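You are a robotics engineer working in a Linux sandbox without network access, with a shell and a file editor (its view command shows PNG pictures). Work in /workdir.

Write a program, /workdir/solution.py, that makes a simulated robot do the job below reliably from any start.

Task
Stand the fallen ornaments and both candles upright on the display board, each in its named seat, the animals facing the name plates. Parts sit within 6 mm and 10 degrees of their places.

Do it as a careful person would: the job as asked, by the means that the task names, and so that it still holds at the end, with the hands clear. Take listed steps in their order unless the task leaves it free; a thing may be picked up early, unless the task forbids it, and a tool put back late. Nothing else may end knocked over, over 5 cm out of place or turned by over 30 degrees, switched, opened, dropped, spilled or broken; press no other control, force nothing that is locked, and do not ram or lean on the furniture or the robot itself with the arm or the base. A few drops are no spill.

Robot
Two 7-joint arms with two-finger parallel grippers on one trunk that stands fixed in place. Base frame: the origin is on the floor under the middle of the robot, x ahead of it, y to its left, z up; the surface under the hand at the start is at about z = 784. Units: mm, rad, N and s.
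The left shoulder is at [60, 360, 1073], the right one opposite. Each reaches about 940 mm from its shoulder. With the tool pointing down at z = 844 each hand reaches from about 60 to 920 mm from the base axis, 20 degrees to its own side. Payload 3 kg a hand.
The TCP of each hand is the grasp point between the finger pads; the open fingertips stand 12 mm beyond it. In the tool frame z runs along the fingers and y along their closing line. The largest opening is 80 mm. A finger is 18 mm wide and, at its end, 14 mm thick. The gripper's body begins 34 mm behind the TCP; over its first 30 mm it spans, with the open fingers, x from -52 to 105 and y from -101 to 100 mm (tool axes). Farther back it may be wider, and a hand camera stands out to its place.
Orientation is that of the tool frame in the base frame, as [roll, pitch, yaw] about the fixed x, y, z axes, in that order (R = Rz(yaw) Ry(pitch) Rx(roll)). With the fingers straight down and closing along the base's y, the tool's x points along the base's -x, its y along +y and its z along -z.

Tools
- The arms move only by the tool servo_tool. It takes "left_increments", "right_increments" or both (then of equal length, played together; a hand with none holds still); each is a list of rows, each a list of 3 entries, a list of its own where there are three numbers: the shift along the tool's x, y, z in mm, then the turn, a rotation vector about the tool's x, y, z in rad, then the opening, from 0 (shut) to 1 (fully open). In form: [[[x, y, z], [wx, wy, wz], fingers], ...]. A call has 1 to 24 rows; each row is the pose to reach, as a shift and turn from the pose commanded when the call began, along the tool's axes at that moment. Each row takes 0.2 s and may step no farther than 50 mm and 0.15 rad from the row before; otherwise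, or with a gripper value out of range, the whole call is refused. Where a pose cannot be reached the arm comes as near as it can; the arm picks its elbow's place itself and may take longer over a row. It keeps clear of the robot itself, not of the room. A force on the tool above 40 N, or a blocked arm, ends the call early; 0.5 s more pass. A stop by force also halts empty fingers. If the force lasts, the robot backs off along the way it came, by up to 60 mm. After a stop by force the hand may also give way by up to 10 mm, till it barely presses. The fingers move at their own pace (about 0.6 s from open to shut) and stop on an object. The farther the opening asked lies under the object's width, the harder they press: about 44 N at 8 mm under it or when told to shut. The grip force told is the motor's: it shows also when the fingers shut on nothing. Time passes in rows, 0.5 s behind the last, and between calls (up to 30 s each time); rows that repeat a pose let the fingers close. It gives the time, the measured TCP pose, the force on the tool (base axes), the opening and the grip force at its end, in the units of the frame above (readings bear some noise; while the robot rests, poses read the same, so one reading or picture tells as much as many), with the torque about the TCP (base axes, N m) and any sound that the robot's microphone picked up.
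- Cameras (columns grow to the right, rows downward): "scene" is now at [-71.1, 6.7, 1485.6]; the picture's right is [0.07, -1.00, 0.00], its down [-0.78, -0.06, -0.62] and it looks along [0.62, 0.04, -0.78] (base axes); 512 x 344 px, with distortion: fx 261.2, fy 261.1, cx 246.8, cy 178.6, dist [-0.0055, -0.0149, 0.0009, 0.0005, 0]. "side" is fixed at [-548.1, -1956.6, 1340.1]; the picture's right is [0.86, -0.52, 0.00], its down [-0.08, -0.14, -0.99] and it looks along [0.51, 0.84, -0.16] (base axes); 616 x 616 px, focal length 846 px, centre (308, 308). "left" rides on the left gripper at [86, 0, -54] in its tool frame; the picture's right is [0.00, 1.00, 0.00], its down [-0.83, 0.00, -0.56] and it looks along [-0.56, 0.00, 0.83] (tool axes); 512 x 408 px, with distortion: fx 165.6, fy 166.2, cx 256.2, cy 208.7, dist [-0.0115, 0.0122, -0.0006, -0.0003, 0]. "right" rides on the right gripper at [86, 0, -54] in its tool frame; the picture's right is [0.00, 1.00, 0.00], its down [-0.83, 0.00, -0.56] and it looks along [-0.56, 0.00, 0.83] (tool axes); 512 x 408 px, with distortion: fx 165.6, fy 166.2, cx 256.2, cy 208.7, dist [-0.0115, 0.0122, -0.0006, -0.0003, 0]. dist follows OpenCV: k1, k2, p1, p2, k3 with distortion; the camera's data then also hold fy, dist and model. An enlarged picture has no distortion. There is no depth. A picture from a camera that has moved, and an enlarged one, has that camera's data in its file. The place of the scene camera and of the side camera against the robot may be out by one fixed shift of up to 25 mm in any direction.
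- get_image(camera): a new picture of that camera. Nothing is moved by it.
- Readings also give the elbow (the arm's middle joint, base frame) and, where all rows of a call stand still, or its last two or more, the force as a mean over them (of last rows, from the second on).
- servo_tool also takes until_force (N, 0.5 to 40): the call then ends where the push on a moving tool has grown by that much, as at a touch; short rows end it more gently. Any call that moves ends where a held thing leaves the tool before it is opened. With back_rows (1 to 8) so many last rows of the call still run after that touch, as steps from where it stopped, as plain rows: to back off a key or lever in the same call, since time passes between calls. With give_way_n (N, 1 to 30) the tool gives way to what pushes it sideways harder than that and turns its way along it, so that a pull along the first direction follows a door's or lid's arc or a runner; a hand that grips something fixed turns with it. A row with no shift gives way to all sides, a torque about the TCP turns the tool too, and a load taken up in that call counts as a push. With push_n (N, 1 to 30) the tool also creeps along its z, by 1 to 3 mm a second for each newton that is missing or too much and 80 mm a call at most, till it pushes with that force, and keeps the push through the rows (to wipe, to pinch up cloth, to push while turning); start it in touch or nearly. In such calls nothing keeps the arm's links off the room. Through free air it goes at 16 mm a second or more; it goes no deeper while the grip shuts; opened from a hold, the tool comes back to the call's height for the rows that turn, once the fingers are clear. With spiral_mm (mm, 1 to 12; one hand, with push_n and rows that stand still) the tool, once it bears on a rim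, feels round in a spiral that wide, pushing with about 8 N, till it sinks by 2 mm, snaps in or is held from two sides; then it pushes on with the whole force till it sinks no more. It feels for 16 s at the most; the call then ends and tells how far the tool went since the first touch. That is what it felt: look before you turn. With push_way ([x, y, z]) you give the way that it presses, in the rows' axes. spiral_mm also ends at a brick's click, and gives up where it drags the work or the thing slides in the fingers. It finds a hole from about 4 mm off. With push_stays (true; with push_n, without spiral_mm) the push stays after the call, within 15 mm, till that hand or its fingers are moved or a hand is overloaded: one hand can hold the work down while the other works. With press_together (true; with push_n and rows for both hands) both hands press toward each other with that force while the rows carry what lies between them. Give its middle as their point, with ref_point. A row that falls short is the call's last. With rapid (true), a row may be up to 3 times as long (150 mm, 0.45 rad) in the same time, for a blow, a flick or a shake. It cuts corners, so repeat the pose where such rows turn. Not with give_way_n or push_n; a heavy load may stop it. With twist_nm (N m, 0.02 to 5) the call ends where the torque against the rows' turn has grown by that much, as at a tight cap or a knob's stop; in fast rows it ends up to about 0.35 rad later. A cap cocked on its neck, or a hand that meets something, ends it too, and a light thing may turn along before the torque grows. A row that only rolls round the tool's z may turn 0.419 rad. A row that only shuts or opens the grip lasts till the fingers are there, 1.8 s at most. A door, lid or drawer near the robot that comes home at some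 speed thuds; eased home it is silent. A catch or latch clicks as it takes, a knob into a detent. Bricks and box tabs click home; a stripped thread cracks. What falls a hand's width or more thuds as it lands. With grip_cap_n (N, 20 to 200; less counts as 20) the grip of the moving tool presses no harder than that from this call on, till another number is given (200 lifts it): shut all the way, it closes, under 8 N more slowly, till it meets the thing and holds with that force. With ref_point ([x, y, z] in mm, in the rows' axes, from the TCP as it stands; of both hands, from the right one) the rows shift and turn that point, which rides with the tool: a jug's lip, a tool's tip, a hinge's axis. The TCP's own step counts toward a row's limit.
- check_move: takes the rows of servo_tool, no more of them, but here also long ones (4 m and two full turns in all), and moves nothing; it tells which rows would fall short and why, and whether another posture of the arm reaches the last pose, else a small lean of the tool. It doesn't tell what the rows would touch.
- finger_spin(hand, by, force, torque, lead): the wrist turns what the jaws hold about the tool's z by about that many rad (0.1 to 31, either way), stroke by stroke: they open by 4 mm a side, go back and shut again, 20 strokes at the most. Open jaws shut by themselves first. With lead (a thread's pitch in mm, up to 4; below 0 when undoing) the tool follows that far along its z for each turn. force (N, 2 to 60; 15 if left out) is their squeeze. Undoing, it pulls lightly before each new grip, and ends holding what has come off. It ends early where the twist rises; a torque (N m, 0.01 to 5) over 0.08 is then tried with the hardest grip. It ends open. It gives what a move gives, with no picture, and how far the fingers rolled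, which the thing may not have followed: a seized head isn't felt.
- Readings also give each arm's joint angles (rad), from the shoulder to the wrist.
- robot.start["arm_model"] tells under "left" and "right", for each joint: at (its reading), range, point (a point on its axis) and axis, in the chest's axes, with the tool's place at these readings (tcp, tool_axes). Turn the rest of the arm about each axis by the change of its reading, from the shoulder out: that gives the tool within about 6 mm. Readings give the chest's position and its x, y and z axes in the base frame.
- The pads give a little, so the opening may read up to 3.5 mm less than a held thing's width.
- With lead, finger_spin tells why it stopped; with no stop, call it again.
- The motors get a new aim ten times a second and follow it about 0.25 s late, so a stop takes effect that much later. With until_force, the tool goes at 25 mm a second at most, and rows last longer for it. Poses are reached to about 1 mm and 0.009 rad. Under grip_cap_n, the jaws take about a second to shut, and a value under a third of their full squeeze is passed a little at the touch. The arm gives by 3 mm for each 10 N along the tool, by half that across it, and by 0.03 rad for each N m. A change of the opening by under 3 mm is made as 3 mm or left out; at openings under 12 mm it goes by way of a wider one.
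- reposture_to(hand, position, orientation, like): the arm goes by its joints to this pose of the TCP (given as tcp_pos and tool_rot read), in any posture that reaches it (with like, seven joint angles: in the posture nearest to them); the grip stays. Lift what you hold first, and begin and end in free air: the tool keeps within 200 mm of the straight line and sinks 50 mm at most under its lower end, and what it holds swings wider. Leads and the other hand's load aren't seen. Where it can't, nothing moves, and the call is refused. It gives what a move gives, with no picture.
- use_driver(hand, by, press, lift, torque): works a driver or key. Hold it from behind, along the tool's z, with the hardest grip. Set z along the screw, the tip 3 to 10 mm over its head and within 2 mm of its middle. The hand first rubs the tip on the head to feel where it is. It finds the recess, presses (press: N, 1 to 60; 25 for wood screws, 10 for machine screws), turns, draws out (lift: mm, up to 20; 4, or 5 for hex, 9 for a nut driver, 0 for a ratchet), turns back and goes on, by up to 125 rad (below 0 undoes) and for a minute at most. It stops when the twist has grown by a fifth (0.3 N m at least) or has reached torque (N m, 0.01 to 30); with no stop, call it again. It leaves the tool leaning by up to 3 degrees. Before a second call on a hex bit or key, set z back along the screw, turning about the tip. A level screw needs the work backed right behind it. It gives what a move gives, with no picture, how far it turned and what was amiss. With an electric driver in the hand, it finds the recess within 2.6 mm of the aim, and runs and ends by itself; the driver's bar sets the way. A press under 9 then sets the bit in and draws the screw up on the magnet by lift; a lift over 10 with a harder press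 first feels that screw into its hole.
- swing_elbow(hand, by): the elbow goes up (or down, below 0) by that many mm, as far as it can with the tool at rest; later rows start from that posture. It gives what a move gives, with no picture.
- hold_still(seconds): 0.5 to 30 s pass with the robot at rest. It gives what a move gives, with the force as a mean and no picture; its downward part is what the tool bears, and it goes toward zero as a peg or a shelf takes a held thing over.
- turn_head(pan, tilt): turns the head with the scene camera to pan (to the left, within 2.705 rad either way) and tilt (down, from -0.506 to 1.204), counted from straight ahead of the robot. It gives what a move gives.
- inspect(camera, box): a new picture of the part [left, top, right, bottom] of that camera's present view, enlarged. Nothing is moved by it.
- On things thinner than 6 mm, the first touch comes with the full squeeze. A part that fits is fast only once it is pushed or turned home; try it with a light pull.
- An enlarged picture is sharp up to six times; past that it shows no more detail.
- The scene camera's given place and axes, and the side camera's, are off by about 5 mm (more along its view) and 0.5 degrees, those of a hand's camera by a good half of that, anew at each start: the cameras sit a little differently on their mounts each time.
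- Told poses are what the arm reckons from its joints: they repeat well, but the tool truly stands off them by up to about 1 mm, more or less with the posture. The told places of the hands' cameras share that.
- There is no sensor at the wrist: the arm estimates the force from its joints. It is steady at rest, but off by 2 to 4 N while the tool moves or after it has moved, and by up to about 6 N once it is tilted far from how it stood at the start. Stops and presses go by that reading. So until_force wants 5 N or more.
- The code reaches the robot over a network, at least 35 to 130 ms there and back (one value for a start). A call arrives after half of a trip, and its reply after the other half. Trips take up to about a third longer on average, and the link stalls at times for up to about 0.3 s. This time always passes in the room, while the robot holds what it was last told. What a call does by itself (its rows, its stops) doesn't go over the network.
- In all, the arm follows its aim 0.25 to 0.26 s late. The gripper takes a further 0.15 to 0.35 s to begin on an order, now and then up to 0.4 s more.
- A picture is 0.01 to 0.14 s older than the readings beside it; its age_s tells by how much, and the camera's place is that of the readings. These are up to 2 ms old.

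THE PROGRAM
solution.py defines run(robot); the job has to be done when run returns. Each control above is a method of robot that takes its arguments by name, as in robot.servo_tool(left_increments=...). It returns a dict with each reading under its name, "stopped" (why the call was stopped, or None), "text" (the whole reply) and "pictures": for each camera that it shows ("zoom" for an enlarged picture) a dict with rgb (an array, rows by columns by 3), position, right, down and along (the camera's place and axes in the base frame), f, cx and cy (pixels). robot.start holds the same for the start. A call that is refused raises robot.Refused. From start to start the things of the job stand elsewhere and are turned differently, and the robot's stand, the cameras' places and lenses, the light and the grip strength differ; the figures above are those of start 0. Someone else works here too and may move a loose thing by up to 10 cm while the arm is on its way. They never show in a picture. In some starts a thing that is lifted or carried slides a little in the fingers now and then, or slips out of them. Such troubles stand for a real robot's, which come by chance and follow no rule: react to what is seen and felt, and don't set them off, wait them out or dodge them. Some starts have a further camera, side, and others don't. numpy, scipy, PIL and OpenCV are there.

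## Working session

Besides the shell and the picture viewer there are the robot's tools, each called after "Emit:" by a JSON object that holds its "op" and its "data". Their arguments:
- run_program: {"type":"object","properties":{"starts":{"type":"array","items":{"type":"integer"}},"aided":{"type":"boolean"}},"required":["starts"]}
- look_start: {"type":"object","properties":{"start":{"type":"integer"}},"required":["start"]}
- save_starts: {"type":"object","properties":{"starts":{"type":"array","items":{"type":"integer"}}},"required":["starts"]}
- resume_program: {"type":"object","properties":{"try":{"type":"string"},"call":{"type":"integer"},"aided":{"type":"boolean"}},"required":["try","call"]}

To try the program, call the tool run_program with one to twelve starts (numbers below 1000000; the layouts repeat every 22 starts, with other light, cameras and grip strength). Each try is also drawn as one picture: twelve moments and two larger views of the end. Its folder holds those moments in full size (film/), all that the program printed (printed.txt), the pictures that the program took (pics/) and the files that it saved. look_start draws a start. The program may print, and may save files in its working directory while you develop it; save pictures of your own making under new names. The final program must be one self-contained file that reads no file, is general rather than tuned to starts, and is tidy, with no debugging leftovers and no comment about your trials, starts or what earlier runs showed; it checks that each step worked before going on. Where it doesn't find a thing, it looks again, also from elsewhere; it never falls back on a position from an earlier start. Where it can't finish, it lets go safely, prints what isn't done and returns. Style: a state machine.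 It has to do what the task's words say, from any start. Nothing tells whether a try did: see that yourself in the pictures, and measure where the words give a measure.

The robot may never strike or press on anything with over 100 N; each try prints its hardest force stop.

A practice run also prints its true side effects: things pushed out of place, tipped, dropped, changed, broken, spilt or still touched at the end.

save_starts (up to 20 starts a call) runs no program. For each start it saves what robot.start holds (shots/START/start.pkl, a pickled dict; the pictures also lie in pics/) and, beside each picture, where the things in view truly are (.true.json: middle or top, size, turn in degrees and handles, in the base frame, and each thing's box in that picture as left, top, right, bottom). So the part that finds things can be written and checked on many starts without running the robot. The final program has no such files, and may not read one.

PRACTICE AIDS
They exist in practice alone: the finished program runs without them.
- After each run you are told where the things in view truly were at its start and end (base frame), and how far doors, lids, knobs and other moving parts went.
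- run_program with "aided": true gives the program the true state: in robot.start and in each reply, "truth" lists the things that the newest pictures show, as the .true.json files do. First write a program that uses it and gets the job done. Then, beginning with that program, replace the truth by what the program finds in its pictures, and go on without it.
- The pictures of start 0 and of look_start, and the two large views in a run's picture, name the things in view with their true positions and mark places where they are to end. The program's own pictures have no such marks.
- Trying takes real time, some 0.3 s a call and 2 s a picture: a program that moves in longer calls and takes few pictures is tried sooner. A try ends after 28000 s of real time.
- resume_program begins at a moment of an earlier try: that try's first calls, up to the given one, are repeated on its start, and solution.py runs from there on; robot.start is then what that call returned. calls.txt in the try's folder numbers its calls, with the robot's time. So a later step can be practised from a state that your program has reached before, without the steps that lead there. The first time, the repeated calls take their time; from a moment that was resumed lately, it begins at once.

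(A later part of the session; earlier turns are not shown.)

```bash
cd /workdir; cat src/35_shapes.py src/40_hand.py
```

```text
# ------------------------------------------------------- the things of the job

ONE, PAIR, ROUND, SQUARE = range(4)
ALL_ROUND, HALF_ROUND = range(0, 360, 10), range(0, 181, 10)
DEPTHS = ((12.5, 0.0), (9.0, 1.3), (5.5, 3.4))      # how far the fingertips pass the grip's point, and the cost
SIDE_RESTS = ((0, 0), (88, 0), (-88, 0), (113, -4), (-113, -4), (180, -6), (0, 40))


class Grasp:
    """A tool pose in a thing's own frame, with the width that the fingers meet there and what using it costs.

    A rough one may turn the thing, and only does to slide it a little.
    """

    def __init__(self, tool, width, cost=0.0, rough=False):
        self.tool, self.width, self.cost, self.rough = tool, width, cost, rough
        self.opening = min(OPENING, 2 * math.ceil((width + 9) / 2))
        self.lean = math.acos(np.clip(-tool[2, 2], -1, 1)) / DEG

    def headroom(self):
        """How far the hand stays above the ground when the thing stands upright."""
        balls = move_balls(self.tool, np.vstack([Gripper.at(self.opening).points, WRIST_BALLS]))
        return (balls[:, 2] - balls[:, 3]).min()


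class Shape:
    """A thing's form. Each part is the hull of some spheres (x, y, z, radius) and has one colour.

    The origin is the middle of the footprint, z is up and x is where an animal looks. Rests are the
    (roll, pitch) at which it can lie; the sign is the colour that it is spotted by. A grip is a point,
    a closing line, the angles about that line to come from, and a cost. A disc (z, radius, up or down)
    is a pale round face.
    """

    def __init__(self, parts, sign, rests, grips, rough_grips=(), folds=1, foliage=(), discs=()):
        self.sign, self.folds, self.leafy = sign, folds, bool(foliage)
        self.grips = [(*grip, False) for grip in grips] + [(*grip, True) for grip in rough_grips]
        self.rests = [turn(Y, pitch) @ turn(X, roll) for roll, pitch in rests]
        self.discs = discs
        self.foliage = np.array(foliage, float).reshape(-1, 4)
        self.parts, balls = [], [self.foliage]
        for colour, kind, spheres in parts:
            spheres = np.array(spheres, float)
            if kind in (ONE, PAIR):
                for side in (1, -1)[:1 + kind]:
                    self.parts.append((colour, spheres * (1, side, 1, 1)))
                    balls += [self.strung(a, b) for a, b in itertools.combinations_with_replacement(self.parts[-1][1], 2)]
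            else:
                self.parts.append((colour, np.vstack([self.ring(sphere, kind, 32 if kind == ROUND else 4) for sphere in spheres])))
                balls.append(self.packed(spheres[0], spheres[-1], kind))
        self.spheres = np.vstack([spheres for _, spheres in self.parts])
        self.balls = np.unique(np.vstack(balls).round(2), axis=0)
        low, high = (self.spheres[:, :3] - self.spheres[:, 3:]).min(0), (self.spheres[:, :3] + self.spheres[:, 3:]).max(0)
        self.centre, self.radius, self.height = (low + high) / 2, np.linalg.norm(high - low) / 2, high[2]
        self.least_width = (high - low).min()
        marked = np.vstack([self.foliage] + [spheres for colour, spheres in self.parts if colour == sign])
        self.sign_centre = np.average(marked[:, :3], 0, marked[:, 3] ** 2)

    @staticmethod
    def strung(a, b):
        return np.linspace(a, b, 1 + math.ceil(np.linalg.norm((a - b)[:3]) / max(5, 0.8 * min(a[3], b[3]))))

    @staticmethod
    def ring(sphere, kind, count):
        angles = (np.arange(count) / count + 1 / 8) * 2 * math.pi
        around = np.column_stack([np.cos(angles), np.sin(angles)])
        if kind == SQUARE:
            around /= np.abs(around).max(1, keepdims=True)
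        return np.hstack([around * sphere[0], np.tile(sphere[2:], (count, 1))])

    def packed(self, bottom, top, kind, radius=7.0):
        """Balls that line the walls of a round or square part."""
        bottom, top = [np.array([x + r - radius, 0, z + end * (r - radius), radius])
                       for (x, _, z, r), end in ((bottom, -1), (top, 1))]
        if top[2] < bottom[2]:
            return np.zeros((0, 4))
        layers = np.linspace(bottom, top, 2 + int((top[2] - bottom[2]) / 12))
        return np.vstack([self.ring(layer, kind, 8 if top[0] < 13 else 16) for layer in layers])

    def silhouettes(self, local, count):
        """Each part's silhouette for an eye that sees the thing at this pose: corners and supporting lines."""
        angles = np.arange(count) * 2 * math.pi / count
        ways = np.column_stack([np.cos(angles), np.sin(angles)])
        centres, radii = apply(local, self.spheres[:, :3]), self.spheres[:, 3:]
        along, depth = centres[:, :2] @ ways.T, np.maximum(centres[:, 2:], radii + 1)
        reach = (along * depth + radii * np.sqrt(along ** 2 + depth ** 2 - radii ** 2)) / (depth ** 2 - radii ** 2)
        ends = np.cumsum([0] + [len(spheres) for _, spheres in self.parts])
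        outermost = np.array([first + reach[first:end].argmax(0) for first, end in zip(ends, ends[1:])])
        lines = reach[outermost, np.arange(count)]
        normals = unit(np.dstack([np.broadcast_to(ways, lines.shape + (2,)), -lines]))
        return centres[outermost] + normals * radii[outermost], lines, ways

    def outline(self, frame, eye, spacing=1.5):
        """Points on the outline as seen from the eye, their outward normals and the part that each belongs to."""
        sight = looking(eye, apply(frame, self.centre))
        corners, lines, ways = self.silhouettes(inverse(sight) @ frame, 48)
        sides = (np.roll(corners, -1, 1) - corners).reshape(-1, 3)
        normals = np.cross(sides, unit(corners.reshape(-1, 3)))
        lengths = np.linalg.norm(normals, axis=1)
        ends = np.cumsum(lengths)
        stations = np.arange(spacing / 2, ends[-1], spacing)
        side = np.searchsorted(ends, stations)
        points = corners.reshape(-1, 3)[side] + sides[side] * (1 - (ends[side] - stations) / lengths[side])[:, None]
        part = side // len(ways)
        outside = (((points[:, :2] / points[:, 2:]) @ ways.T)[:, None] - lines).max(2) * points[:, 2:]
        outside[np.arange(len(points)), part] = 1
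        free = outside.min(1) > 0.05
        pieces = [(apply(sight, points[free]), unit(normals[side[free]]) @ sight[:3, :3].T, part[free])]
        for rim in self.disc_rims(frame, eye):
            across = unit(np.cross(np.roll(rim, -1, 0) - np.roll(rim, 1, 0), rim - eye))
            near = (rim - rim.mean(0)) @ unit(eye - rim.mean(0)) > -2
            pieces.append((rim[near], across[near], np.full(near.sum(), len(self.parts))))
        return [np.concatenate(column) for column in zip(*pieces)]

    def disc_rims(self, frame, eye):
        """The rims of the discs that face the eye."""
        own = apply(inverse(frame), eye)
        return [apply(frame, self.ring((radius, 0, z, 0), ROUND, 48)[:, :3])
                for z, radius, facing in self.discs if unit(own - Z * z)[2] * facing > 0.2]

    def landmarks(self, frame):
        """A few points spread over the thing."""
        return apply(frame, self.spheres[::1 + len(self.spheres) // 16, :3])

    def lowest(self, frame):
        """Height of the lowest point, foliage aside."""
        return float((apply(frame, self.spheres[:, :3])[:, 2] - self.spheres[:, 3]).min())

    def resting(self, rotation, place):
        """The pose with this rotation that has its centre over a place on the ground."""
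        frame = pose(rotation, np.asarray(place, float) - rotation @ self.centre)
        return shifted(frame, Z * (place[2] - self.lowest(frame)))

    def variants(self, frame):
        """All poses that cannot be told from this one."""
        count = 1 if self.leafy else self.folds
        if self.discs and abs(frame[2, 2]) < 0.7:
            frame = tool_pose(frame[:3, 3], frame[:3, 2], Z)
        return np.array([frame @ pose(turn(Z, 360 * k / count)) for k in range(count)])

    def grasps(self):
        """All ways to grip along the grips that keep the hand clear of the thing."""
        found = []
        for point, closing, angles, cost, rough in self.grips:
            across = unit(np.cross(closing, np.cross(-Z if abs(closing[2]) < 0.7 else Y, closing)))
            for angle, flip, (depth, toll) in itertools.product(angles, (1, -1), DEPTHS):
                tool = backed(tool_pose(point, turn(closing, angle) @ across, closing * flip), FINGERTIP - depth)
                balls = move_balls(inverse(tool), self.balls)
                outside = np.maximum(np.abs(balls[:, [0, 2]] - (0, PAD_MIDDLE)) - 9, 0)
                bulge = balls[:, 3] ** 2 - (outside ** 2).sum(1)
                sides, bulge = balls[bulge > 0, 1], np.sqrt(bulge[bulge > 0])
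                if not len(sides):
                    continue
                low, high = (sides - bulge).min(), (sides + bulge).max()
                grasp = Grasp(tool @ pose(None, Y * (low + high) / 2), high - low, cost + toll, rough)
                balls[:, 1] -= (low + high) / 2
                swept = np.vstack([balls + (0, 0, back, 0) for back in (0, 8, 16, 28)])
                slack = (Gripper.at(grasp.opening).boxes.distance(swept[:, :3]) - swept[:, 3]).min()
                pinched = (Gripper.at(grasp.width + 1).boxes.distance(balls[:, :3]) - balls[:, 3]).min()
                if slack > 1.5 and pinched > -0.5 and abs(low + high) < 10:
                    grasp.cost += max(0, 4 - slack) / 3
                    found.append(grasp)
        return found


def animal_grips(waist, shoulder):
    """By the flanks at the waist or the shoulders, or from back to belly between the legs; each is (x, z)."""
    flanks = [((waist[0], 0, waist[1]), Y, ALL_ROUND, 0)]
    flanks += [((shoulder[0] + ahead, 0, shoulder[1]), Y, range(0, 41, 10), 0.3 + ahead / 6) for ahead in (0, 2.5, 5)]
    return flanks + [((waist[0] - back, 0, waist[1]), turn(X, roll) @ Z, ALL_ROUND, abs(roll) / 100 + back / 20)
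                     for roll in range(-40, 41, 10) for back in (0, 3)]


def head_grips(x, z):
    """By the head of an animal that lies on its side."""
    return [((x, 0, z), turn(Y, pitch) @ Z, ALL_ROUND[::2], 0) for pitch in (-40, -20, 0, 20, 40)]


def pot_grips():
    """From each of the four sides, under the leaves; the higher, the nearer to the centre of weight."""
    return [(turn(Z, yaw) @ (-19.5, 0, z), turn(Z, yaw) @ Y, range(-60, -121, -10), (64 - z) / 8)
            for yaw in range(0, 360, 90) for z in (34, 44, 54, 64)]


SHAPES = {
    "lion": Shape([
        ("ochre", ONE, [(-19.2, 0, 36.7, 11.4), (19.1, 0, 36.8, 13.4)]),
        ("brown", ONE, [(31.3, 0, 44.8, 16.1)]),
        ("ochre", ONE, [(43.2, 0, 45.8, 9.6), (53.3, 0, 41.9, 5.1)]),
        ("ochre", PAIR, [(-21.1, 8.5, 29.6, 6.1), (-21.2, 8.6, 4.2, 4.2)]),
        ("ochre", PAIR, [(21.2, 8.6, 29.4, 6.0), (21.2, 8.6, 4.2, 4.2)]),
        ("ochre", ONE, [(-30.6, 0, 41.5, 1.6), (-41.6, 0, 20.9, 2.4)])],
        "ochre", SIDE_RESTS, animal_grips((0, 37), (21, 33)), head_grips(31, 45)),
    "panda": Shape([
        ("white", ONE, [(-15.0, 0, 33.5, 16.6), (6.9, 0, 34.6, 17.1)]),
        ("black", ONE, [(17.7, 0, 35.0, 16.9)]),
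        ("white", ONE, [(38.9, 0, 40.0, 13.6), (50.7, 0, 36.4, 6.7)]),
        ("black", PAIR, [(36.0, 10.7, 52.0, 3.9)]),
        ("black", PAIR, [(-19.0, 10.2, 24.1, 7.5), (-19.2, 10.1, 5.3, 5.3)]),
        ("black", PAIR, [(19.0, 10.0, 25.8, 7.6), (19.1, 10.1, 5.4, 5.4)]),
        ("black", ONE, [(-11.6, 0, 26.7, 9.8), (12.4, 0, 27.2, 9.7)])],
        "black", SIDE_RESTS, animal_grips((0, 34), (18.5, 33)), head_grips(39, 40)),
    "rhino": Shape([
        ("slate", ONE, [(-18.0, 0, 36.1, 16.4), (18.9, 0, 36.6, 17.8)]),
        ("slate", ONE, [(31.2, 0, 36.1, 13.1), (55.2, 0, 27.4, 7.3)]),
        ("slate", ONE, [(57.5, 0, 33.6, 3.4), (63.2, 0, 48.0, 0.8)]),
        ("slate", PAIR, [(36.3, 6.8, 49.6, 1.8)]),
        ("slate", PAIR, [(-19.8, 10.8, 27.5, 8.6), (-20.0, 11.2, 6.0, 6.0)]),
        ("slate", PAIR, [(20.3, 10.7, 28.9, 8.6), (20.1, 11.2, 6.0, 6.0)]),
        ("slate", ONE, [(-33.3, 0, 41.2, 2.3), (-38.0, 0, 26.4, 1.5)])],
        "slate", SIDE_RESTS, animal_grips((0, 36), (20, 33)), head_grips(44, 32)),
    "tiger": Shape([
        ("orange", ONE, [(-22.3, 0, 40.3, 12.9), (21.1, 0, 35.5, 13.4)]),
        ("orange", PAIR, [(27.4, 4.1, 49.6, 8.2), (31.2, 8.3, 39.9, 8.6)]),
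        ("orange", ONE, [(31.4, 0, 35.1, 13.2), (50.7, 0, 42.9, 9.2)]),
        ("orange", ONE, [(59.5, 0, 41.7, 13.5), (69.2, 0, 38.1, 9.7), (59.4, 7.5, 35.3, 6.8), (59.4, -7.5, 35.3, 6.8)]),
        ("orange", PAIR, [(55.3, 12.5, 55.9, 3.0), (57.0, 7.7, 50.1, 4.4)]),
        ("orange", ONE, [(28.5, 9.4, 32.1, 6.8), (33.4, 10.1, 5.2, 3.3)]),
        ("orange", ONE, [(34.1, 10.1, 3.8, 3.8), (38.5, 10.1, 2.9, 3.0)]),
        ("orange", ONE, [(28.8, -9.8, 31.4, 6.8), (25.8, -10.3, 7.1, 3.5)]),
        ("orange", ONE, [(27.2, -10.3, 3.9, 3.7), (31.5, -10.2, 3.1, 3.0)]),
        ("orange", ONE, [(-21.5, 7.2, 39.2, 8.4), (-13.6, 9.4, 22.1, 5.6)]),
        ("orange", ONE, [(-17.9, 9.7, 18.2, 3.5), (-15.4, 9.7, 6.0, 3.1)]),
        ("orange", ONE, [(-14.3, 9.8, 3.4, 3.3), (-9.5, 9.9, 2.9, 2.9)]),
        ("orange", ONE, [(-21.3, -7.1, 38.4, 9.5), (-22.2, -10.7, 24.6, 5.9)]),
        ("orange", ONE, [(-25.1, -10.5, 23.1, 5.5), (-39.4, -10.7, 15.2, 3.3)]),
        ("orange", ONE, [(-40.5, -10.8, 14.5, 3.3), (-37.5, -10.7, 3.3, 3.1)]),
        ("orange", ONE, [(-37.0, -10.6, 3.3, 3.3), (-32.6, -10.6, 3.0, 2.9)]),
        ("orange", ONE, [(-32.0, 0, 45.3, 3.5), (-41.8, 0.3, 38.6, 2.3)]),
        ("orange", ONE, [(-41.9, 0.5, 36.0, 2.3), (-48.3, 2.3, 17.3, 2.0)]),
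        ("orange", ONE, [(-49.8, 2.3, 15.7, 2.1), (-59.8, 2.5, 13.6, 1.9)])],
        "orange", SIDE_RESTS, animal_grips((7, 37), (28, 38)), head_grips(62, 41)),
    "candle": Shape(
        [("gold", ROUND, [(21.5, 0, 2.5, 2.5), (24.7, 0, 61.2, 0.5)])],
        "gold", ((0, 0), (-88, 0), (180, 0)),
        [((0, 0, z), X, HALF_ROUND, abs(z - 33) / 40) for z in (31, 40, 47)] + [((0, 0, 31), Z, (0,), 1.0)],
        [((0, 0, 31), turn(Y, skew) @ X, range(50, 131, 20), abs(skew) / 15) for skew in (-30, -15, 15, 30)]
        + [((0, 0, 31), turn(axis, skew) @ Z, (0,), abs(skew) / 15) for axis in (X, Y) for skew in (-10, 10)],
        folds=12, discs=((0, 15.3, -1), (61.7, 23.4, 1))),
    "spray": Shape([
        ("green", SQUARE, [(15.9, 0, 1.5, 1.5), (16.1, 0, 28.0, 1.5)]),
        ("white", SQUARE, [(16.1, 0, 30.0, 1.5), (16.1, 0, 79.2, 1.5)]),
        ("grey", ROUND, [(10.9, 0, 82.0, 1.2), (10.1, 0, 105.8, 2.0)])],
        "green", ((0, 0), (90, 0)),
        [((0, 0, z), X, HALF_ROUND, abs(z - 46) / 60) for z in (46, 60, 73)], folds=4),
    "flowers": Shape(
        [("white", SQUARE, [(24.0, 0, 3.0, 3.0), (33.2, 0, 78.0, 3.0)])],
        "leaf", ((0, 0), (0, 84)), pot_grips(), folds=4,
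        foliage=[(-49, -10, 95, 14), (-2, -36, 98, 18), (10, 0, 114, 33), (-86, -4, 131, 36), (-41, 16, 135, 51),
                 (-34, 64, 138, 29), (-86, -56, 142, 24), (-142, -36, 150, 20), (-34, -88, 154, 27), (-30, -4, 162, 63),
                 (-96, 12, 168, 48), (-2, -36, 182, 50), (-90, -72, 194, 36), (-106, -136, 198, 27), (-58, -100, 210, 42),
                 (-58, 48, 210, 40), (-16, -114, 222, 42), (-22, 0, 226, 74), (-86, -160, 234, 23), (-134, -144, 240, 36),
                 (-46, -12, 238, 58), (18, -60, 242, 39), (18, 84, 262, 23), (-76, -128, 270, 30), (2, -44, 270, 56),
                 (10, -120, 274, 21), (-18, -32, 282, 49), (26, -76, 298, 40), (34, 62, 302, 32), (18, 0, 294, 44)]),
}


# -------------------------------------------------------------------- motion

TRAVEL_MARGIN = 22.0
FREE_GAP = 18.0
TOUCH_N, PULL_N, FIRM_N, GRIP_N = 7.0, 15.0, 14.0, 40.0


class Hand:
    """One arm with its gripper: readings, planned travel and guarded straight moves."""

    def __init__(self, cell, name):
        start = cell.robot.start
        self.cell, self.name = cell, name
        self.arm = Arm(start["arm_model"][name], pose(np.array(start["chest axes"]).T, start["chest position"]))
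        self.fingers = min(1.0, start[name + "_width"] / OPENING)
        self.load = self.grasp = None
        self.travelled, self.shunned = 0.0, np.zeros((0, 7))
        self.random = np.random.default_rng(0)
        joints, costs = self.arm.postures(hanging((310, math.copysign(420, self.arm.shoulder[1]), 1080))[None])
        self.home = joints[0, costs[0].argmin()]

    def reading(self, key):
        return self.cell.readings[f"{self.name}_{key}"]

    @property
    def tool(self):
        return pose(Rotation.from_euler("xyz", self.reading("tool_rot")).as_matrix(), self.reading("tcp_pos"))

    @property
    def joints(self):
        return np.array(self.reading("joint angles"))

    @property
    def width(self):
        return self.reading("width")

    @property
    def other(self):
        return self.cell.hands[HANDS[1 - HANDS.index(self.name)]]

    @property
    def load_pose(self):
        return self.tool @ inverse(self.grasp.tool)

    @property
    def lost_load(self):
        return self.load is not None and self.width < 0.5 * self.load.shape.least_width

    def load_balls(self):
        """The balls of the held thing in the tool frame."""
        return move_balls(inverse(self.grasp.tool), self.load.shape.balls) if self.load else None

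    def solid(self, joints=None, opening=None, gripper=True):
        """Boxes and balls of this arm, as an obstacle to the other one."""
        tools, links = self.arm.outline((self.joints if joints is None else joints)[None])
        balls = [links[0], self.arm.column, move_balls(tools[0], WRIST_BALLS)]
        if not gripper:
            return [], balls
        if self.load:
            balls.append(move_balls(tools[0], self.load_balls()))
        return Gripper.at(self.width if opening is None else opening).boxes.moved(tools[0]), balls

    def gap(self, joints, obstacles, opening, load=None):
        """Clearance of the whole arm and of a load (balls in the tool frame) at each posture."""
        tools, links = self.arm.outline(joints)
        gap = np.minimum(obstacles.hand_gap(tools, opening), obstacles.ball_gap(links))
        gap = np.minimum(gap, ball_gaps(move_balls(tools, Gripper.at(opening).points[::3]), self.arm.column))
        if load is not None:
            load = move_balls(tools, load)
            own = [ball_gaps(one[None], np.vstack([arm[:-4], self.arm.column]))[0] for one, arm in zip(load, links)]
            gap = np.minimum(gap, np.minimum(obstacles.ball_gap(load), own))
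        return gap

    def way_free(self, a, b, obstacles, margin):
        joints = np.linspace(a, b, int(np.abs(b - a).max() / 0.045) + 2)
        load = self.load_balls()
        return all(self.gap(part, obstacles, self.width, load).min() >= margin
                   for part in (joints[2::5], joints) if len(part))

    def detours(self, start, goal, count, spread):
        """Postures that put the tool above or beside its straight way."""
        mix = np.clip(self.random.uniform(-0.2, 1.2, (count, 1)), 0, 1)
        joints = start + (goal - start) * mix + self.random.normal(0, spread, (count, 7))
        tools = self.arm.outline(np.vstack([start, goal, joints]))[0]
        offsets = self.random.uniform((-200, -120, 0), (80, 120, 300), (count, 3)) * self.random.random((count, 1)) ** 0.7
        tools[2:, :3, 3] = tools[0, :3, 3] + (tools[1, :3, 3] - tools[0, :3, 3]) * mix + offsets
        joints, found = self.arm.refine(tools[2:], joints, 12, False)
        return joints[found]

    def find_way(self, goal, obstacles):
        """Postures to pass on a clear way to the goal: a lazily checked road map."""
        start, load = self.joints, self.load_balls()
        ends = self.gap(np.array([start, goal]), obstacles, self.width, load)
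        margin = min(TRAVEL_MARGIN, ends.min() - 0.25 * abs(ends.min()) - 1)
        if self.way_free(start, goal, obstacles, margin):
            return [goal]
        for count, spread in ((50, 0.05), (120, 0.25), (240, 0.6)):
            nodes = np.vstack([start, goal, self.detours(start, goal, count, spread)])
            gaps = self.gap(nodes, obstacles, self.width, load)
            usable = (gaps > margin + 3) | (np.arange(len(nodes)) < 2)
            nodes, toll = nodes[usable], np.maximum(0, 50 - gaps[usable]) / 100
            height = self.arm.outline(nodes)[0][:, 2, 3]
            toll += (height - height.min()) / (250 if self.load else 1000)
            length = cdist(*[nodes * (1.5, 1.5, 1, 1.2, 0.7, 0.7, 0.4)] * 2) + 0.2 + (toll[:, None] + toll[None]) / 2
            checked = set()
            for _ in range(3 * count):
                total, before = dijkstra(length, indices=0, return_predecessors=True)
                if not np.isfinite(total[1]):
                    break
                way = [1]
                while way[0] != 0:
                    way.insert(0, before[way[0]])
                for a, b in zip(way, way[1:]):
                    if (a, b) not in checked and not self.way_free(nodes[a], nodes[b], obstacles, margin):
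                        length[a, b] = length[b, a] = 0
                        break
                    checked.add((a, b))
                else:
                    return list(nodes[way[1:]])
        raise Trouble(f"no clear way for the {self.name} hand")

    def hop(self, a, b, tool=None):
        """Goes from posture to posture, in pieces so short that the tool stays near the straight line of each."""
        tools = self.arm.outline(np.linspace(a, b, 11))[0]
        places, target = tools[:, :3, 3], tools[-1] if tool is None else tool
        astray = np.linalg.norm(places - np.linspace(places[0], places[-1], 11), axis=1).max()
        if astray < 130 and places[:, 2].min() > places[[0, -1], 2].min() - 30:
            try:
                self.check(self.cell.call("reposture_to", hand=self.name, position=target[:3, 3].tolist(), like=b.tolist(),
                                          orientation=Rotation.from_matrix(target[:3, :3]).as_euler("xyz").tolist()))
                if departs(self.tool, target, 8, 5):
                    raise Trouble(f"the {self.name} hand did not arrive")
                return
            except Refusal:
                if np.abs(b - a).max() < 0.3:
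                    self.line(target)
                    return
        self.hop(a, (a + b) / 2)
        self.hop((a + b) / 2, b, tool)

    def travel(self, goal, tool=None):
        """Goes through free air to a posture. One that it fails to reach is shunned from then on."""
        self.withdraw()
        self.travelled = self.cell.readings["time_s"]
        try:
            way = [self.joints] + self.find_way(goal, self.cell.obstacles(self))
            for a, b in zip(way, way[1:]):
                self.hop(a, b, tool if b is way[-1] else None)
        except Trouble:
            self.shunned = np.vstack([self.shunned, goal])
            raise

    def park(self):
        if np.abs(self.joints - self.home).max() > 0.15:
            self.travel(self.home)

    def check(self, reply):
        if self.lost_load:
            raise Trouble(f"the {self.load.name} slipped out of the {self.name} hand")
        if reply["stopped"]:
            raise Trouble(reply["stopped"])

    def line(self, target, step=25.0, touch=None):
        """Moves straight to the target. With touch (N) it ends at a touch, and then returns True."""
        options = {"until_force": touch} if touch else {}
        for _ in range(4):
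            change = inverse(self.tool) @ target
            shift, spin = change[:3, 3], rotvec(change[:3, :3])
            count = max(1, math.ceil(max(np.linalg.norm(shift) / step, np.linalg.norm(spin) / 0.1)))
            rows = [[(shift * k / count).tolist(), (spin * k / count).tolist(), self.fingers]
                    for k in range(1, min(count, 24) + 1)]
            reply = self.cell.call("servo_tool", **{self.name + "_increments": rows}, **options)
            if touch and "as much as was asked" in (reply["stopped"] or ""):
                self.check({"stopped": None})
                return True
            self.check(reply)
            if not departs(self.tool, target, 3, 2):
                break
        if departs(self.tool, target, 6, 3):
            raise Trouble(f"the {self.name} hand fell short")
        return False

    def feel(self, target, step=4.0):
        """Moves toward the target until a touch that recurs at once. Returns how far it is from the target."""
        for attempt in range(5):
            before = self.tool
            if not self.line(target, step, TOUCH_N) or (attempt and difference(before, self.tool)[0] < 2):
                break
        return difference(self.tool, target)[0]

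    def withdraw(self):
        """Leaves a tight place by the straight ways that have the most room."""
        obstacles, load = self.cell.obstacles(self), self.load_balls()
        for _ in range(4):
            if self.gap(self.joints[None], obstacles, self.width, load)[0] > FREE_GAP:
                return
            tool, options = self.tool, []
            back, inward = -tool[:3, 2], unit((self.arm.shoulder - tool[:3, 3]) * (1, 0.3, 0))
            ways = [Z, Z + 0.4 * inward, Z + inward]
            if load is None or back[2] > 0.3:
                ways += [back, back + Z, 3 * back + Z, back + inward]
            for way, toll in zip(unit(ways), (0, 0.1, 0.2, 0.05, 0.1, 0.1, 0.2)):
                tools = np.array([shifted(tool, way * distance) for distance in (3, 8, 15, 24, 35, 50)])
                path = self.arm.follow(self.joints, tools)
                if path is not None:
                    options.append((np.exp(-self.gap(path, obstacles, self.width, load) / 8).sum() + toll, tools[-1]))
            if not options:
                return
            self.line(min(options, key=lambda one: one[0])[1], 6, PULL_N)

    def settle(self, target):
        """Moves straight to the target and takes out the error that remains."""
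        for _ in range(3):
            if departs(self.tool, target, 0.35, 0.25):
                self.line(target)

    def open(self, opening):
        self.fingers = float(np.clip(opening / OPENING, 0, 1))
        for _ in range(3):
            if abs(self.width - self.fingers * OPENING) > 2:
                self.cell.call("servo_tool", **{self.name + "_increments": [[[0, 0, 0], [0, 0, 0], self.fingers]]})

    def shut(self):
        self.fingers = 0.0
        for _ in range(3):
            self.cell.call("servo_tool", grip_cap_n=GRIP_N, **{self.name + "_increments": [[[0, 0, 0], [0, 0, 0], 0.0]]})
            if self.reading("gripper_force") > FIRM_N:
                break
        return self.width
```

```bash
cd /workdir; cat src/80_skills.py src/90_job.py src/60_cell.py src/62_reach.py
```

```text
# ------------------------------------------------------------------ handling

RIM_HEIGHT = 4.7
RIM_SEARCH = ((0, 0), (0, 0), (2.5, 0), (-2.5, 0), (0, 2), (0, -2))


def grip(hand, thing, grasp, frame):
    """Shuts the fingers on the thing at this pose, and checks by their opening that they hold it as meant."""
    width = hand.shut()
    least = 0.6 * thing.shape.least_width if grasp.rough else grasp.width - 9
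    if not least < width < min(grasp.width + 6, grasp.opening - 3):
        raise Trouble(f"the {hand.name} hand met {width:.0f} mm in place of the {thing.name}'s {grasp.width:.0f} mm")
    off = apply(inverse(frame @ grasp.tool), hand.tool[:3, 3]) * (1, 0, 1)
    hand.load, hand.grasp = thing, Grasp(grasp.tool @ pose(None, off), grasp.width)


def close_in(hand, thing, goal):
    if hand.line(backed(goal, 45), 10, PULL_N) or hand.feel(goal) > 4:
        raise Trouble(f"the {hand.name} hand met something on its way to the {thing.name}")


def pick_up(thing, reach, views):
    """Grips the thing. Returns False, without touching it, if a last look calls for another plan."""
    hand, grasp, shape = reach.hand, reach.grasp, thing.shape
    cell = hand.cell
    hand.other.park()
    hand.open(grasp.opening)
    reach.enter()
    views.insert(0, zoom_on(cell.cameras[hand.name], shape, thing.pose))
    locate(cell, thing, views)
    place = nearest(shape.variants(thing.pose), reach.place)
    goal = place @ grasp.tool
    if departs(goal, reach.goal, 8, 8) or clearance(pick_obstacles(cell, thing), approaches(goal[None]), grasp.opening)[0] < 0:
        return False
    close_in(hand, thing, goal)
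    grip(hand, thing, grasp, place)
    thing.pose, thing.seat, thing.picked_at = None, None, place
    thing.picks += 1
    return True


def measure_load(hand, helper):
    """Sees how the held thing sits in the fingers, with the hand's own camera and one that looks from the side."""
    def tried(guess, reaches, handicap):
        frame = fit(shape, guess, views, HELD_PLAY, screens, reaches, pads)
        return np.average([agreement(shape, frame, view, screens) for view in views], weights=(2, 1)) - handicap, frame

    cell, shape, believed = hand.cell, hand.load.shape, hand.load_pose
    views = [zoom_on(camera, shape, believed) for camera in (helper, cell.cameras[hand.name])]
    pads, screens = backed(hand.tool, -PAD_MIDDLE), cell.screens()
    found = [tried(believed, NEAR_SEARCH, 0), tried(believed, WIDE_SEARCH, 0.01)]
    if max(score for score, _ in found) < GOOD and abs(unit(views[0].eye - pads[:3, 3]) @ pads[:3, 1]) > 0.3:
        found += [tried(guess, NEAR_SEARCH, 0.04) for guess in held_guesses(views[0], shape, believed, pads, screens)]
    score, frame = max(found, key=lambda one: one[0])
    if score > 0.35:
        hand.grasp = Grasp(inverse(frame) @ hand.tool, hand.grasp.width)
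    return views


def hand_over(gives):
    """Passes the held thing to the other hand. Returns False if it has moved in the fingers too far for this plan."""
    giver, taker, grasp = gives.hand, gives.takes.hand, gives.takes.grasp
    thing, planned = giver.load, giver.grasp
    giver.travel(gives.joints[-1], gives.goal)
    taker.open(grasp.opening)
    gives.takes.enter()
    measure_load(giver, giver.cell.cameras[taker.name])
    goal = giver.load_pose @ grasp.tool
    if departs(giver.grasp.tool, planned.tool, 12, 15) or passing_gap(giver.grasp, grasp, inverse(giver.tool) @ goal) < 1:
        return False
    close_in(taker, thing, goal)
    grip(taker, thing, grasp, giver.load_pose)
    let_go(giver)
    taker.check({"stopped": None})
    return True


def let_go(hand):
    """Opens the fingers and draws the hand back along them."""
    opening = hand.grasp.opening
    hand.load = hand.grasp = None
    hand.open(opening)
    hand.line(backed(hand.tool, APPROACH), 6, PULL_N)


def post_watch(holder, goal):
    """Brings the other hand's camera to watch a setting down; if there is no room, the head's has to do."""
    reach = plan_watch(holder, goal)
    if reach:
        reach.hand.open(OPENING)
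        reach.enter()
    return holder.cell.cameras[reach.hand.name if reach else "scene"]


def lower(hand, goal):
    """Feels down to the goal and a little beyond. Returns how far above it the held thing came to bear."""
    hand.settle(shifted(goal, Z * (POCKET_DEPTH + 4)))
    hand.feel(shifted(goal, -Z * 7), 2)
    return hand.tool[2, 3] - goal[2, 3]


def set_down(reach):
    """Sets the held thing on the reach's place and returns the views of it there.

    Returns None, still holding it, if it has moved in the fingers too far for this plan.
    """
    hand, thing, place, seat = reach.hand, reach.hand.load, reach.place, reach.seat
    cell = hand.cell
    hand.other.park()
    reach.enter()
    watcher = post_watch(hand, reach.goal)
    for attempt, aside in enumerate(RIM_SEARCH):
        for height in (HOVER, 16)[bool(attempt):]:
            if hand.line(shifted(place @ hand.grasp.tool, Z * height), 6, PULL_N):
                raise Trouble(f"the {thing.name} met something on its way down")
            measure_load(hand, watcher)
            goal = place @ hand.grasp.tool
            if departs(goal, reach.goal, 15, 15) or clearance(cell.obstacles(hand), descents(goal[None]), hand.grasp.opening)[0] < 0:
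                return None
        height = lower(hand, shifted(goal, (*aside, 0)))
        measure_load(hand, watcher)
        if not seat or (height < RIM_HEIGHT and sits_in(cell, seat, hand.load_pose)):
            thing.pose = hand.load_pose
            let_go(hand)
            return [zoom_on(camera, thing.shape, thing.pose) for camera in (watcher, cell.cameras[hand.name])]
        hand.line(shifted(hand.tool, Z * 8), 4, PULL_N)
    raise Trouble(f"the {thing.name} does not go into its seat")


def shift_aside(hand):
    """Lifts the gripped thing a little and lays it down farther from the others."""
    thing, start = hand.load, hand.tool
    reach = plan_shifting(hand, thing, hand.grasp, thing.picked_at)
    if reach:
        shift = (reach.place - thing.picked_at)[:3, 3]
        hand.line(shifted(start, Z * 12 + shift * (0.5, 0, 0)), 4, PULL_N)
        hand.line(shifted(start, Z * 12 + shift), 5, PULL_N)
        hand.feel(shifted(hand.tool, Z * (start[2, 3] - hand.tool[2, 3])), 2)
    thing.pose = shifted(thing.picked_at, (hand.tool - start)[:3, 3] * (1, 1, 0))
    let_go(hand)


def sits_in(cell, seat, frame):
    """Whether a thing at this pose stands in the seat: in place, facing the right way, with no foot on the rim."""
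    off = inverse(nearest(seat.poses(cell.board), frame)) @ frame
    feet = apply(off, border(np.zeros(3), seat.half - 4, seat.round)[0])
    return not departs(off, np.eye(4), 5, 180 if seat.round else 8) and is_upright(off) and feet[:, 2].max() < RIM_HEIGHT


def check_seat(cell, thing, views):
    """Measures whether the thing stands in a free seat of its name, and notes that seat."""
    thing.seat = None
    for seat in cell.free_seats(thing) if is_upright(thing.pose) else ():
        if difference(seat.poses(cell.board)[0], thing.pose)[0] < 12 and sits_in(
                cell, seat, fit(thing.shape, thing.pose, views, SEATED_PLAY, cell.screens(thing))):
            thing.seat = seat
    return thing.seat is not None


# --------------------------------------------------------- the state machine

MOST_TROUBLES, MOST_PICKS, MOST_SHIFTS, MOST_REPLANS = 30, 9, 3, 4
WAYS_TO_SEAT, LAY, SHIFT = ("seat", "stand", "pass"), ("lay",), ("shift",)
POT_ROOM = 40.0


class Job:
    """Each state is a method that does one step, checks it and returns the next state."""

    def __init__(self, robot):
        self.cell = Cell(robot)
        self.aligned = False
        self.thing = self.purposes = self.views = self.reach = None
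        self.replans = self.troubles = 0

    @property
    def holder(self):
        return next((hand for hand in self.cell.hands.values() if hand.load), None)

    def run(self):
        state = self.align
        while state:
            try:
                state = state()
            except Trouble as trouble:
                print(f"{state.__name__}: {trouble}")
                self.troubles += 1
                if self.thing:
                    self.thing.setbacks += 1
                state = self.recover if self.troubles < MOST_TROUBLES else self.finish

    def align(self):
        align_cameras(self.cell)
        self.aligned = True
        return self.survey

    def survey(self):
        self.thing = None
        survey(self.cell)
        return self.choose

    def agenda(self):
        """What to try next, the best first: things, each with the purposes to pick it up for."""
        waiting = [thing for thing in self.cell.placed()
                   if not thing.seat and thing.setbacks < MOST_SETBACKS and thing.picks < MOST_PICKS]
        small, pots = ([thing for thing in waiting if thing.shape.leafy == leafy] for leafy in (False, True))
        in_the_way = [pot for pot in pots if not pot.shifts
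                      and any(ball_gaps(thing.balls[None], pot.balls)[0] < POT_ROOM for thing in small)]
        rounds = ((in_the_way, SHIFT), (small, WAYS_TO_SEAT), (pots if small else [], SHIFT), (small, LAY), (small, SHIFT),
                  (pots, WAYS_TO_SEAT), (pots, LAY))
        return [(thing, purposes) for things, purposes in rounds for thing in things
                if purposes != SHIFT or thing.shifts < MOST_SHIFTS]

    def choose(self):
        looks = {}
        for self.thing, self.purposes in self.agenda():
            self.views = looks[self.thing] = looks.get(self.thing) or examine(self.cell, self.thing)
            if check_seat(self.cell, self.thing, self.views):
                return self.survey
            self.reach, self.replans = plan_pick(self.cell, self.thing, self.purposes), 0
            if self.reach:
                return self.pick
        lost = [thing for thing in self.cell.things if thing.pose is None and thing.setbacks < MOST_SETBACKS]
        return self.survey if lost else self.finish

    def count_replan(self):
        self.replans += 1
        if self.replans > MOST_REPLANS:
            self.replans = 0
            raise Trouble(f"no plan for the {self.thing.name} holds")

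    def pick(self):
        if not pick_up(self.thing, self.reach, self.views):
            self.count_replan()
            self.reach = plan_pick(self.cell, self.thing, self.purposes)
            return self.pick if self.reach else self.choose
        self.purposes = (self.reach.purpose,)
        return self.shift if self.reach.purpose == "shift" else self.lift

    def shift(self):
        self.thing.shifts += 1
        shift_aside(self.holder)
        return self.recover

    def lift(self):
        self.holder.withdraw()
        return self.route

    def route(self):
        """Plans where the held thing goes next, as it now sits in the fingers."""
        hand, thing = self.holder, self.thing
        purposes = LAY if thing.setbacks >= MOST_SETBACKS else ("seat", *self.purposes, *WAYS_TO_SEAT, "lay")
        for purpose in dict.fromkeys(purposes):
            if purpose != "shift" and np.isfinite(purpose_cost(thing.shape, hand.grasp, purpose)):
                self.reach = plan_onward(hand, thing, hand.grasp, purpose, thing.picked_at)
                if self.reach:
                    return self.pass_on if purpose == "pass" else self.place
        return self.abandon

    def pass_on(self):
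        if hand_over(self.reach):
            self.purposes = ("stand",)
        else:
            self.count_replan()
        self.holder.other.park()
        return self.route

    def place(self):
        self.views = set_down(self.reach)
        if self.views:
            return self.verify
        self.count_replan()
        self.holder.other.park()
        return self.lift

    def verify(self):
        cell, thing = self.cell, self.thing
        locate(cell, thing, self.views)
        if self.reach.seat:
            if not check_seat(cell, thing, self.views):
                raise Trouble(f"the {thing.name} does not stand in its seat")
            print(f"the {thing.name} stands in its seat")
        return self.survey

    def abandon(self):
        """Lowers the held thing straight down until it bears on something, and lets go."""
        hand = self.holder
        hand.feel(shifted(hand.tool, Z * (TABLE_HEIGHT - 5 - self.thing.shape.lowest(hand.load_pose))))
        self.thing.pose = hand.load_pose
        let_go(hand)
        raise Trouble(f"there was no way on for the {self.thing.name}")

    def recover(self):
        """Frees the hands, and goes on with what one of them holds or else with a new look round."""
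        for hand in self.cell.hands.values():
            if hand.lost_load:
                hand.load = hand.grasp = None
            if not hand.load and hand.fingers == 0:
                hand.open(max(hand.width + 12, 30))
        for hand in sorted(self.cell.hands.values(), key=lambda hand: hand.load is not None) if self.cell.board is not None else ():
            hand.withdraw()
        if not self.holder:
            return self.survey if self.aligned else self.align
        self.holder.other.park()
        return self.lift if self.thing.setbacks < MOST_SETBACKS + 2 else self.abandon

    def finish(self):
        """Lets go, takes the hands clear and tells what is not done."""
        steps = [self.abandon] * bool(self.holder)
        steps += [self.cell.park_hands, *(hand.park for hand in self.cell.hands.values())] * self.aligned
        for step in steps:
            try:
                step()
            except Trouble as trouble:
                print(f"finish: {trouble}")
        undone = [thing.name for thing in self.cell.things if not thing.seat]
        print("Not done: " + ", ".join(undone) if undone else "All things stand in their seats.")


def run(robot):
    Job(robot).run()


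# ------------------------------------------------------- what the robot knows

class Thing:
    """One thing of the job. Its pose is None while it is held or has not been found."""

    def __init__(self, name):
        self.name, self.shape = name, SHAPES[name]
        self.pose = self.picked_at = self.seat = None
        self.picks = self.shifts = self.setbacks = 0

    @property
    def balls(self):
        return move_balls(self.pose, self.shape.balls)

    @property
    def centre(self):
        return apply(self.pose, self.shape.centre)


class Cell:
    """The robot with its latest readings, and the places of everything round it."""

    def __init__(self, robot):
        self.robot, self.readings = robot, dict(robot.start)
        self.hands = {name: Hand(self, name) for name in HANDS}
        self.cameras = {name: Camera(self, name) for name in HANDS + ("scene",)}
        self.things = [Thing(name) for name in ORDER]
        self.freshener = None
        self.board = None

    def call(self, control, **arguments):
        try:
            reply = getattr(self.robot, control)(**arguments)
        except self.robot.Refused as refusal:
            raise Refusal(f"{control} was refused: {refusal}") from None
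        self.readings.update(reply)
        return reply

    def park_hands(self):
        """Takes both hands out of the way, first the one that came last."""
        for hand in sorted(self.hands.values(), key=lambda hand: -hand.travelled):
            hand.park()

    def on_board(self, points):
        return (np.abs(apply(inverse(self.board), points)[..., :2]) < BOARD_HALF).all(-1)

    def in_board(self, points):
        return self.on_board(points) & (points[:, 2] < self.board[2, 3] + 1)

    def on_table(self, point):
        place = apply(inverse(self.board), point)[:2]
        return any((place > low).all() and (place < high).all() for low, high in TABLE_TOP)

    def ground(self, point):
        """About the height of what a thing at this place lies on."""
        return self.board[2, 3] - (2 if self.on_board(point) else BOARD_THICKNESS - 2)

    def placed(self, without=None):
        return [thing for thing in self.things if thing.pose is not None and thing is not without]

    def free_seats(self, thing):
        taken = [other.seat for other in self.things if other is not thing]
        return [seat for seat in SEATS if seat.name == thing.name and seat not in taken]

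    def screens(self, without=None):
        """The balls of everything that stands on the table."""
        freshener = [] if self.freshener is None else [move_balls(self.freshener, FRESHENER)]
        return [thing.balls for thing in self.placed(without)] + freshener

    def obstacles(self, hand=None, without=None, parked=False, more=()):
        """The room and the placed things, and for a given hand the other arm, as it stands or parked."""
        boxes = [(self.board, low, high) for low, high in FURNITURE] + [(np.eye(4), *ROBOT_STAND), *more]
        balls = [one + (0, 0, 0, 2) for one in self.screens(without)]
        if self.freshener is None:
            boxes.append((self.board, *BEHIND_BOARD))
        if hand:
            other_boxes, other_balls = hand.other.solid(hand.other.home if parked else None)
            boxes, balls = boxes + other_boxes, balls + other_balls
        return Obstacles(boxes, balls)


# ------------------------------------------------------------------ reaching

class Reach:
    """A hand's way to a goal: through free air to the entry, and straight on from there.

    The planners add what it is for: the thing's place at the goal, the grasp on it and its purpose,
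    the seat, or the other hand's reach to take the thing over.
    """

    def __init__(self, hand, way, joints, cost, number):
        self.hand, self.entry, self.goal = hand, way[0], way[-1]
        self.joints, self.cost, self.number = joints, cost, number
        self.place = self.grasp = self.purpose = self.seat = self.takes = None

    def enter(self):
        self.hand.travel(self.joints[0], self.entry)


def crowding(gaps, least, ample):
    """What it costs to pass this close to something; under the least gap it cannot be done."""
    return np.where(gaps < least, np.inf, 2 * (np.maximum(0, ample - gaps) / (ample - least)) ** 2)


def reaches(hand, ways, costs, obstacles, limit=192):
    """Yields those of the ways (n, k, 4, 4) that the arm can follow, roughly the cheapest first."""
    order, waiting = np.argsort(costs)[:min(limit, np.isfinite(costs).sum())], []
    while len(order):
        batch, order = order[:24], order[24:]
        joints, effort = hand.arm.postures(ways[batch, -1])
        links = hand.arm.outline(joints.reshape(-1, 7))[1]
        effort += crowding(obstacles.ball_gap(links), 10, 45).reshape(effort.shape)
        effort += costs[batch, None] + 0.06 * np.abs(joints - hand.joints).sum(2)
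        effort += 3 * (np.abs(joints[:, :, None] - hand.shunned).max(3) < 0.4).sum(2)
        for number, postures, efforts in zip(batch, joints, effort):
            waiting += [(efforts[k], number, postures[k]) for k in np.argsort(efforts)[:min(3, np.isfinite(efforts).sum())]]
        waiting.sort(key=lambda one: one[0])
        while waiting and (not len(order) or waiting[0][0] < costs[order[0]] + 1):
            cost, number, posture = waiting.pop(0)
            path = hand.arm.follow(posture, ways[number])
            if path is None:
                continue
            tools, links = hand.arm.outline(path)
            own = ball_gaps(move_balls(tools, np.vstack([Gripper.at(OPENING).points, WRIST_BALLS])), hand.arm.column)
            if obstacles.ball_gap(links).min() > 8 and own.min() > 20:
                waiting = [one for one in waiting if one[1] != number]
                yield Reach(hand, ways[number], path, cost, number)


def viewpoints(hand, target, attitudes, distances):
    """Tool poses from which the hand's camera looks at the target; an attitude is (yaw, lean)."""
    mount = hand.cell.cameras[hand.name].mount
    tools = [hanging((0, 0, 0), yaw, lean) for yaw, lean in attitudes]
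    return np.array([shifted(tool, target - apply(tool @ mount, Z * distance)) for distance in distances for tool in tools])


def plan_view(hand, points, distance, obstacles, screens, toll, leans):
    """A reach for a clear view of the points. The toll gives the costs of the ways (n, 3) from them to the eye."""
    target = points.mean(0)
    tools = viewpoints(hand, target, itertools.product(range(0, 360, 20), leans), (distance, distance + 60, distance + 130))
    eyes = apply(tools, hand.cell.cameras[hand.name].mount[:3, 3])
    costs = crowding(obstacles.hand_gap(tools, hand.width), 20, 45) + np.linalg.norm(eyes - target, axis=1) / 120
    costs += toll(unit(eyes - target)) + [6 * screens.hide(eye, points).mean() for eye in eyes]
    return next(reaches(hand, tools[:, None], costs, obstacles), None)


def plan_look(hand, points, distance, earlier=(), subject=None):
    """A reach for a view from above, and from another side than the earlier eyes had."""
    def toll(ways):
        apart = np.arccos(np.clip(ways @ unit(np.reshape(earlier, (-1, 3)) - points.mean(0)).T, -1, 1)) / DEG
        return np.maximum(0, 0.7 - ways[:, 2]) * 4 + np.maximum(0, 50 - apart).sum(1) / 12

    cell = hand.cell
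    leaves = [move_balls(subject.pose, subject.shape.foliage)] if subject else []
    screens = Obstacles([(np.eye(4), *ROBOT_STAND)], [hand.arm.column, *cell.screens(subject), *leaves])
    return plan_view(hand, points, distance, cell.obstacles(hand, parked=True), screens, toll, (0, 20, -20, 40))


def plan_watch(holder, goal):
    """A reach for the other hand to watch from the side while the holder sets its load down and draws back."""
    cell, shape, tools = holder.cell, holder.load.shape, np.array([shifted(goal, Z * 16), goal, backed(goal, 35), backed(goal, 70)])
    path, room = holder.arm.follow(holder.joints, tools), cell.obstacles(holder.other)
    if path is None:
        return None
    solids = [holder.solid(joints, holder.grasp.opening) for joints in path]
    obstacles = Obstacles(room.boxes.boxes + [box for boxes, _ in solids for box in boxes],
                          [room.balls] + [one for _, balls in solids for one in balls])
    frame = tools[0] @ inverse(holder.grasp.tool)
    screens = Obstacles(solids[0][0], holder.solid(path[0], gripper=False)[1] + cell.screens() + [move_balls(frame, shape.foliage)])
    return plan_view(holder.other, shape.landmarks(frame), 200, obstacles, screens,
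                     lambda ways: 5 * (1 - np.abs(ways @ goal[:3, 1])), (0, 15, 30, 42))
```

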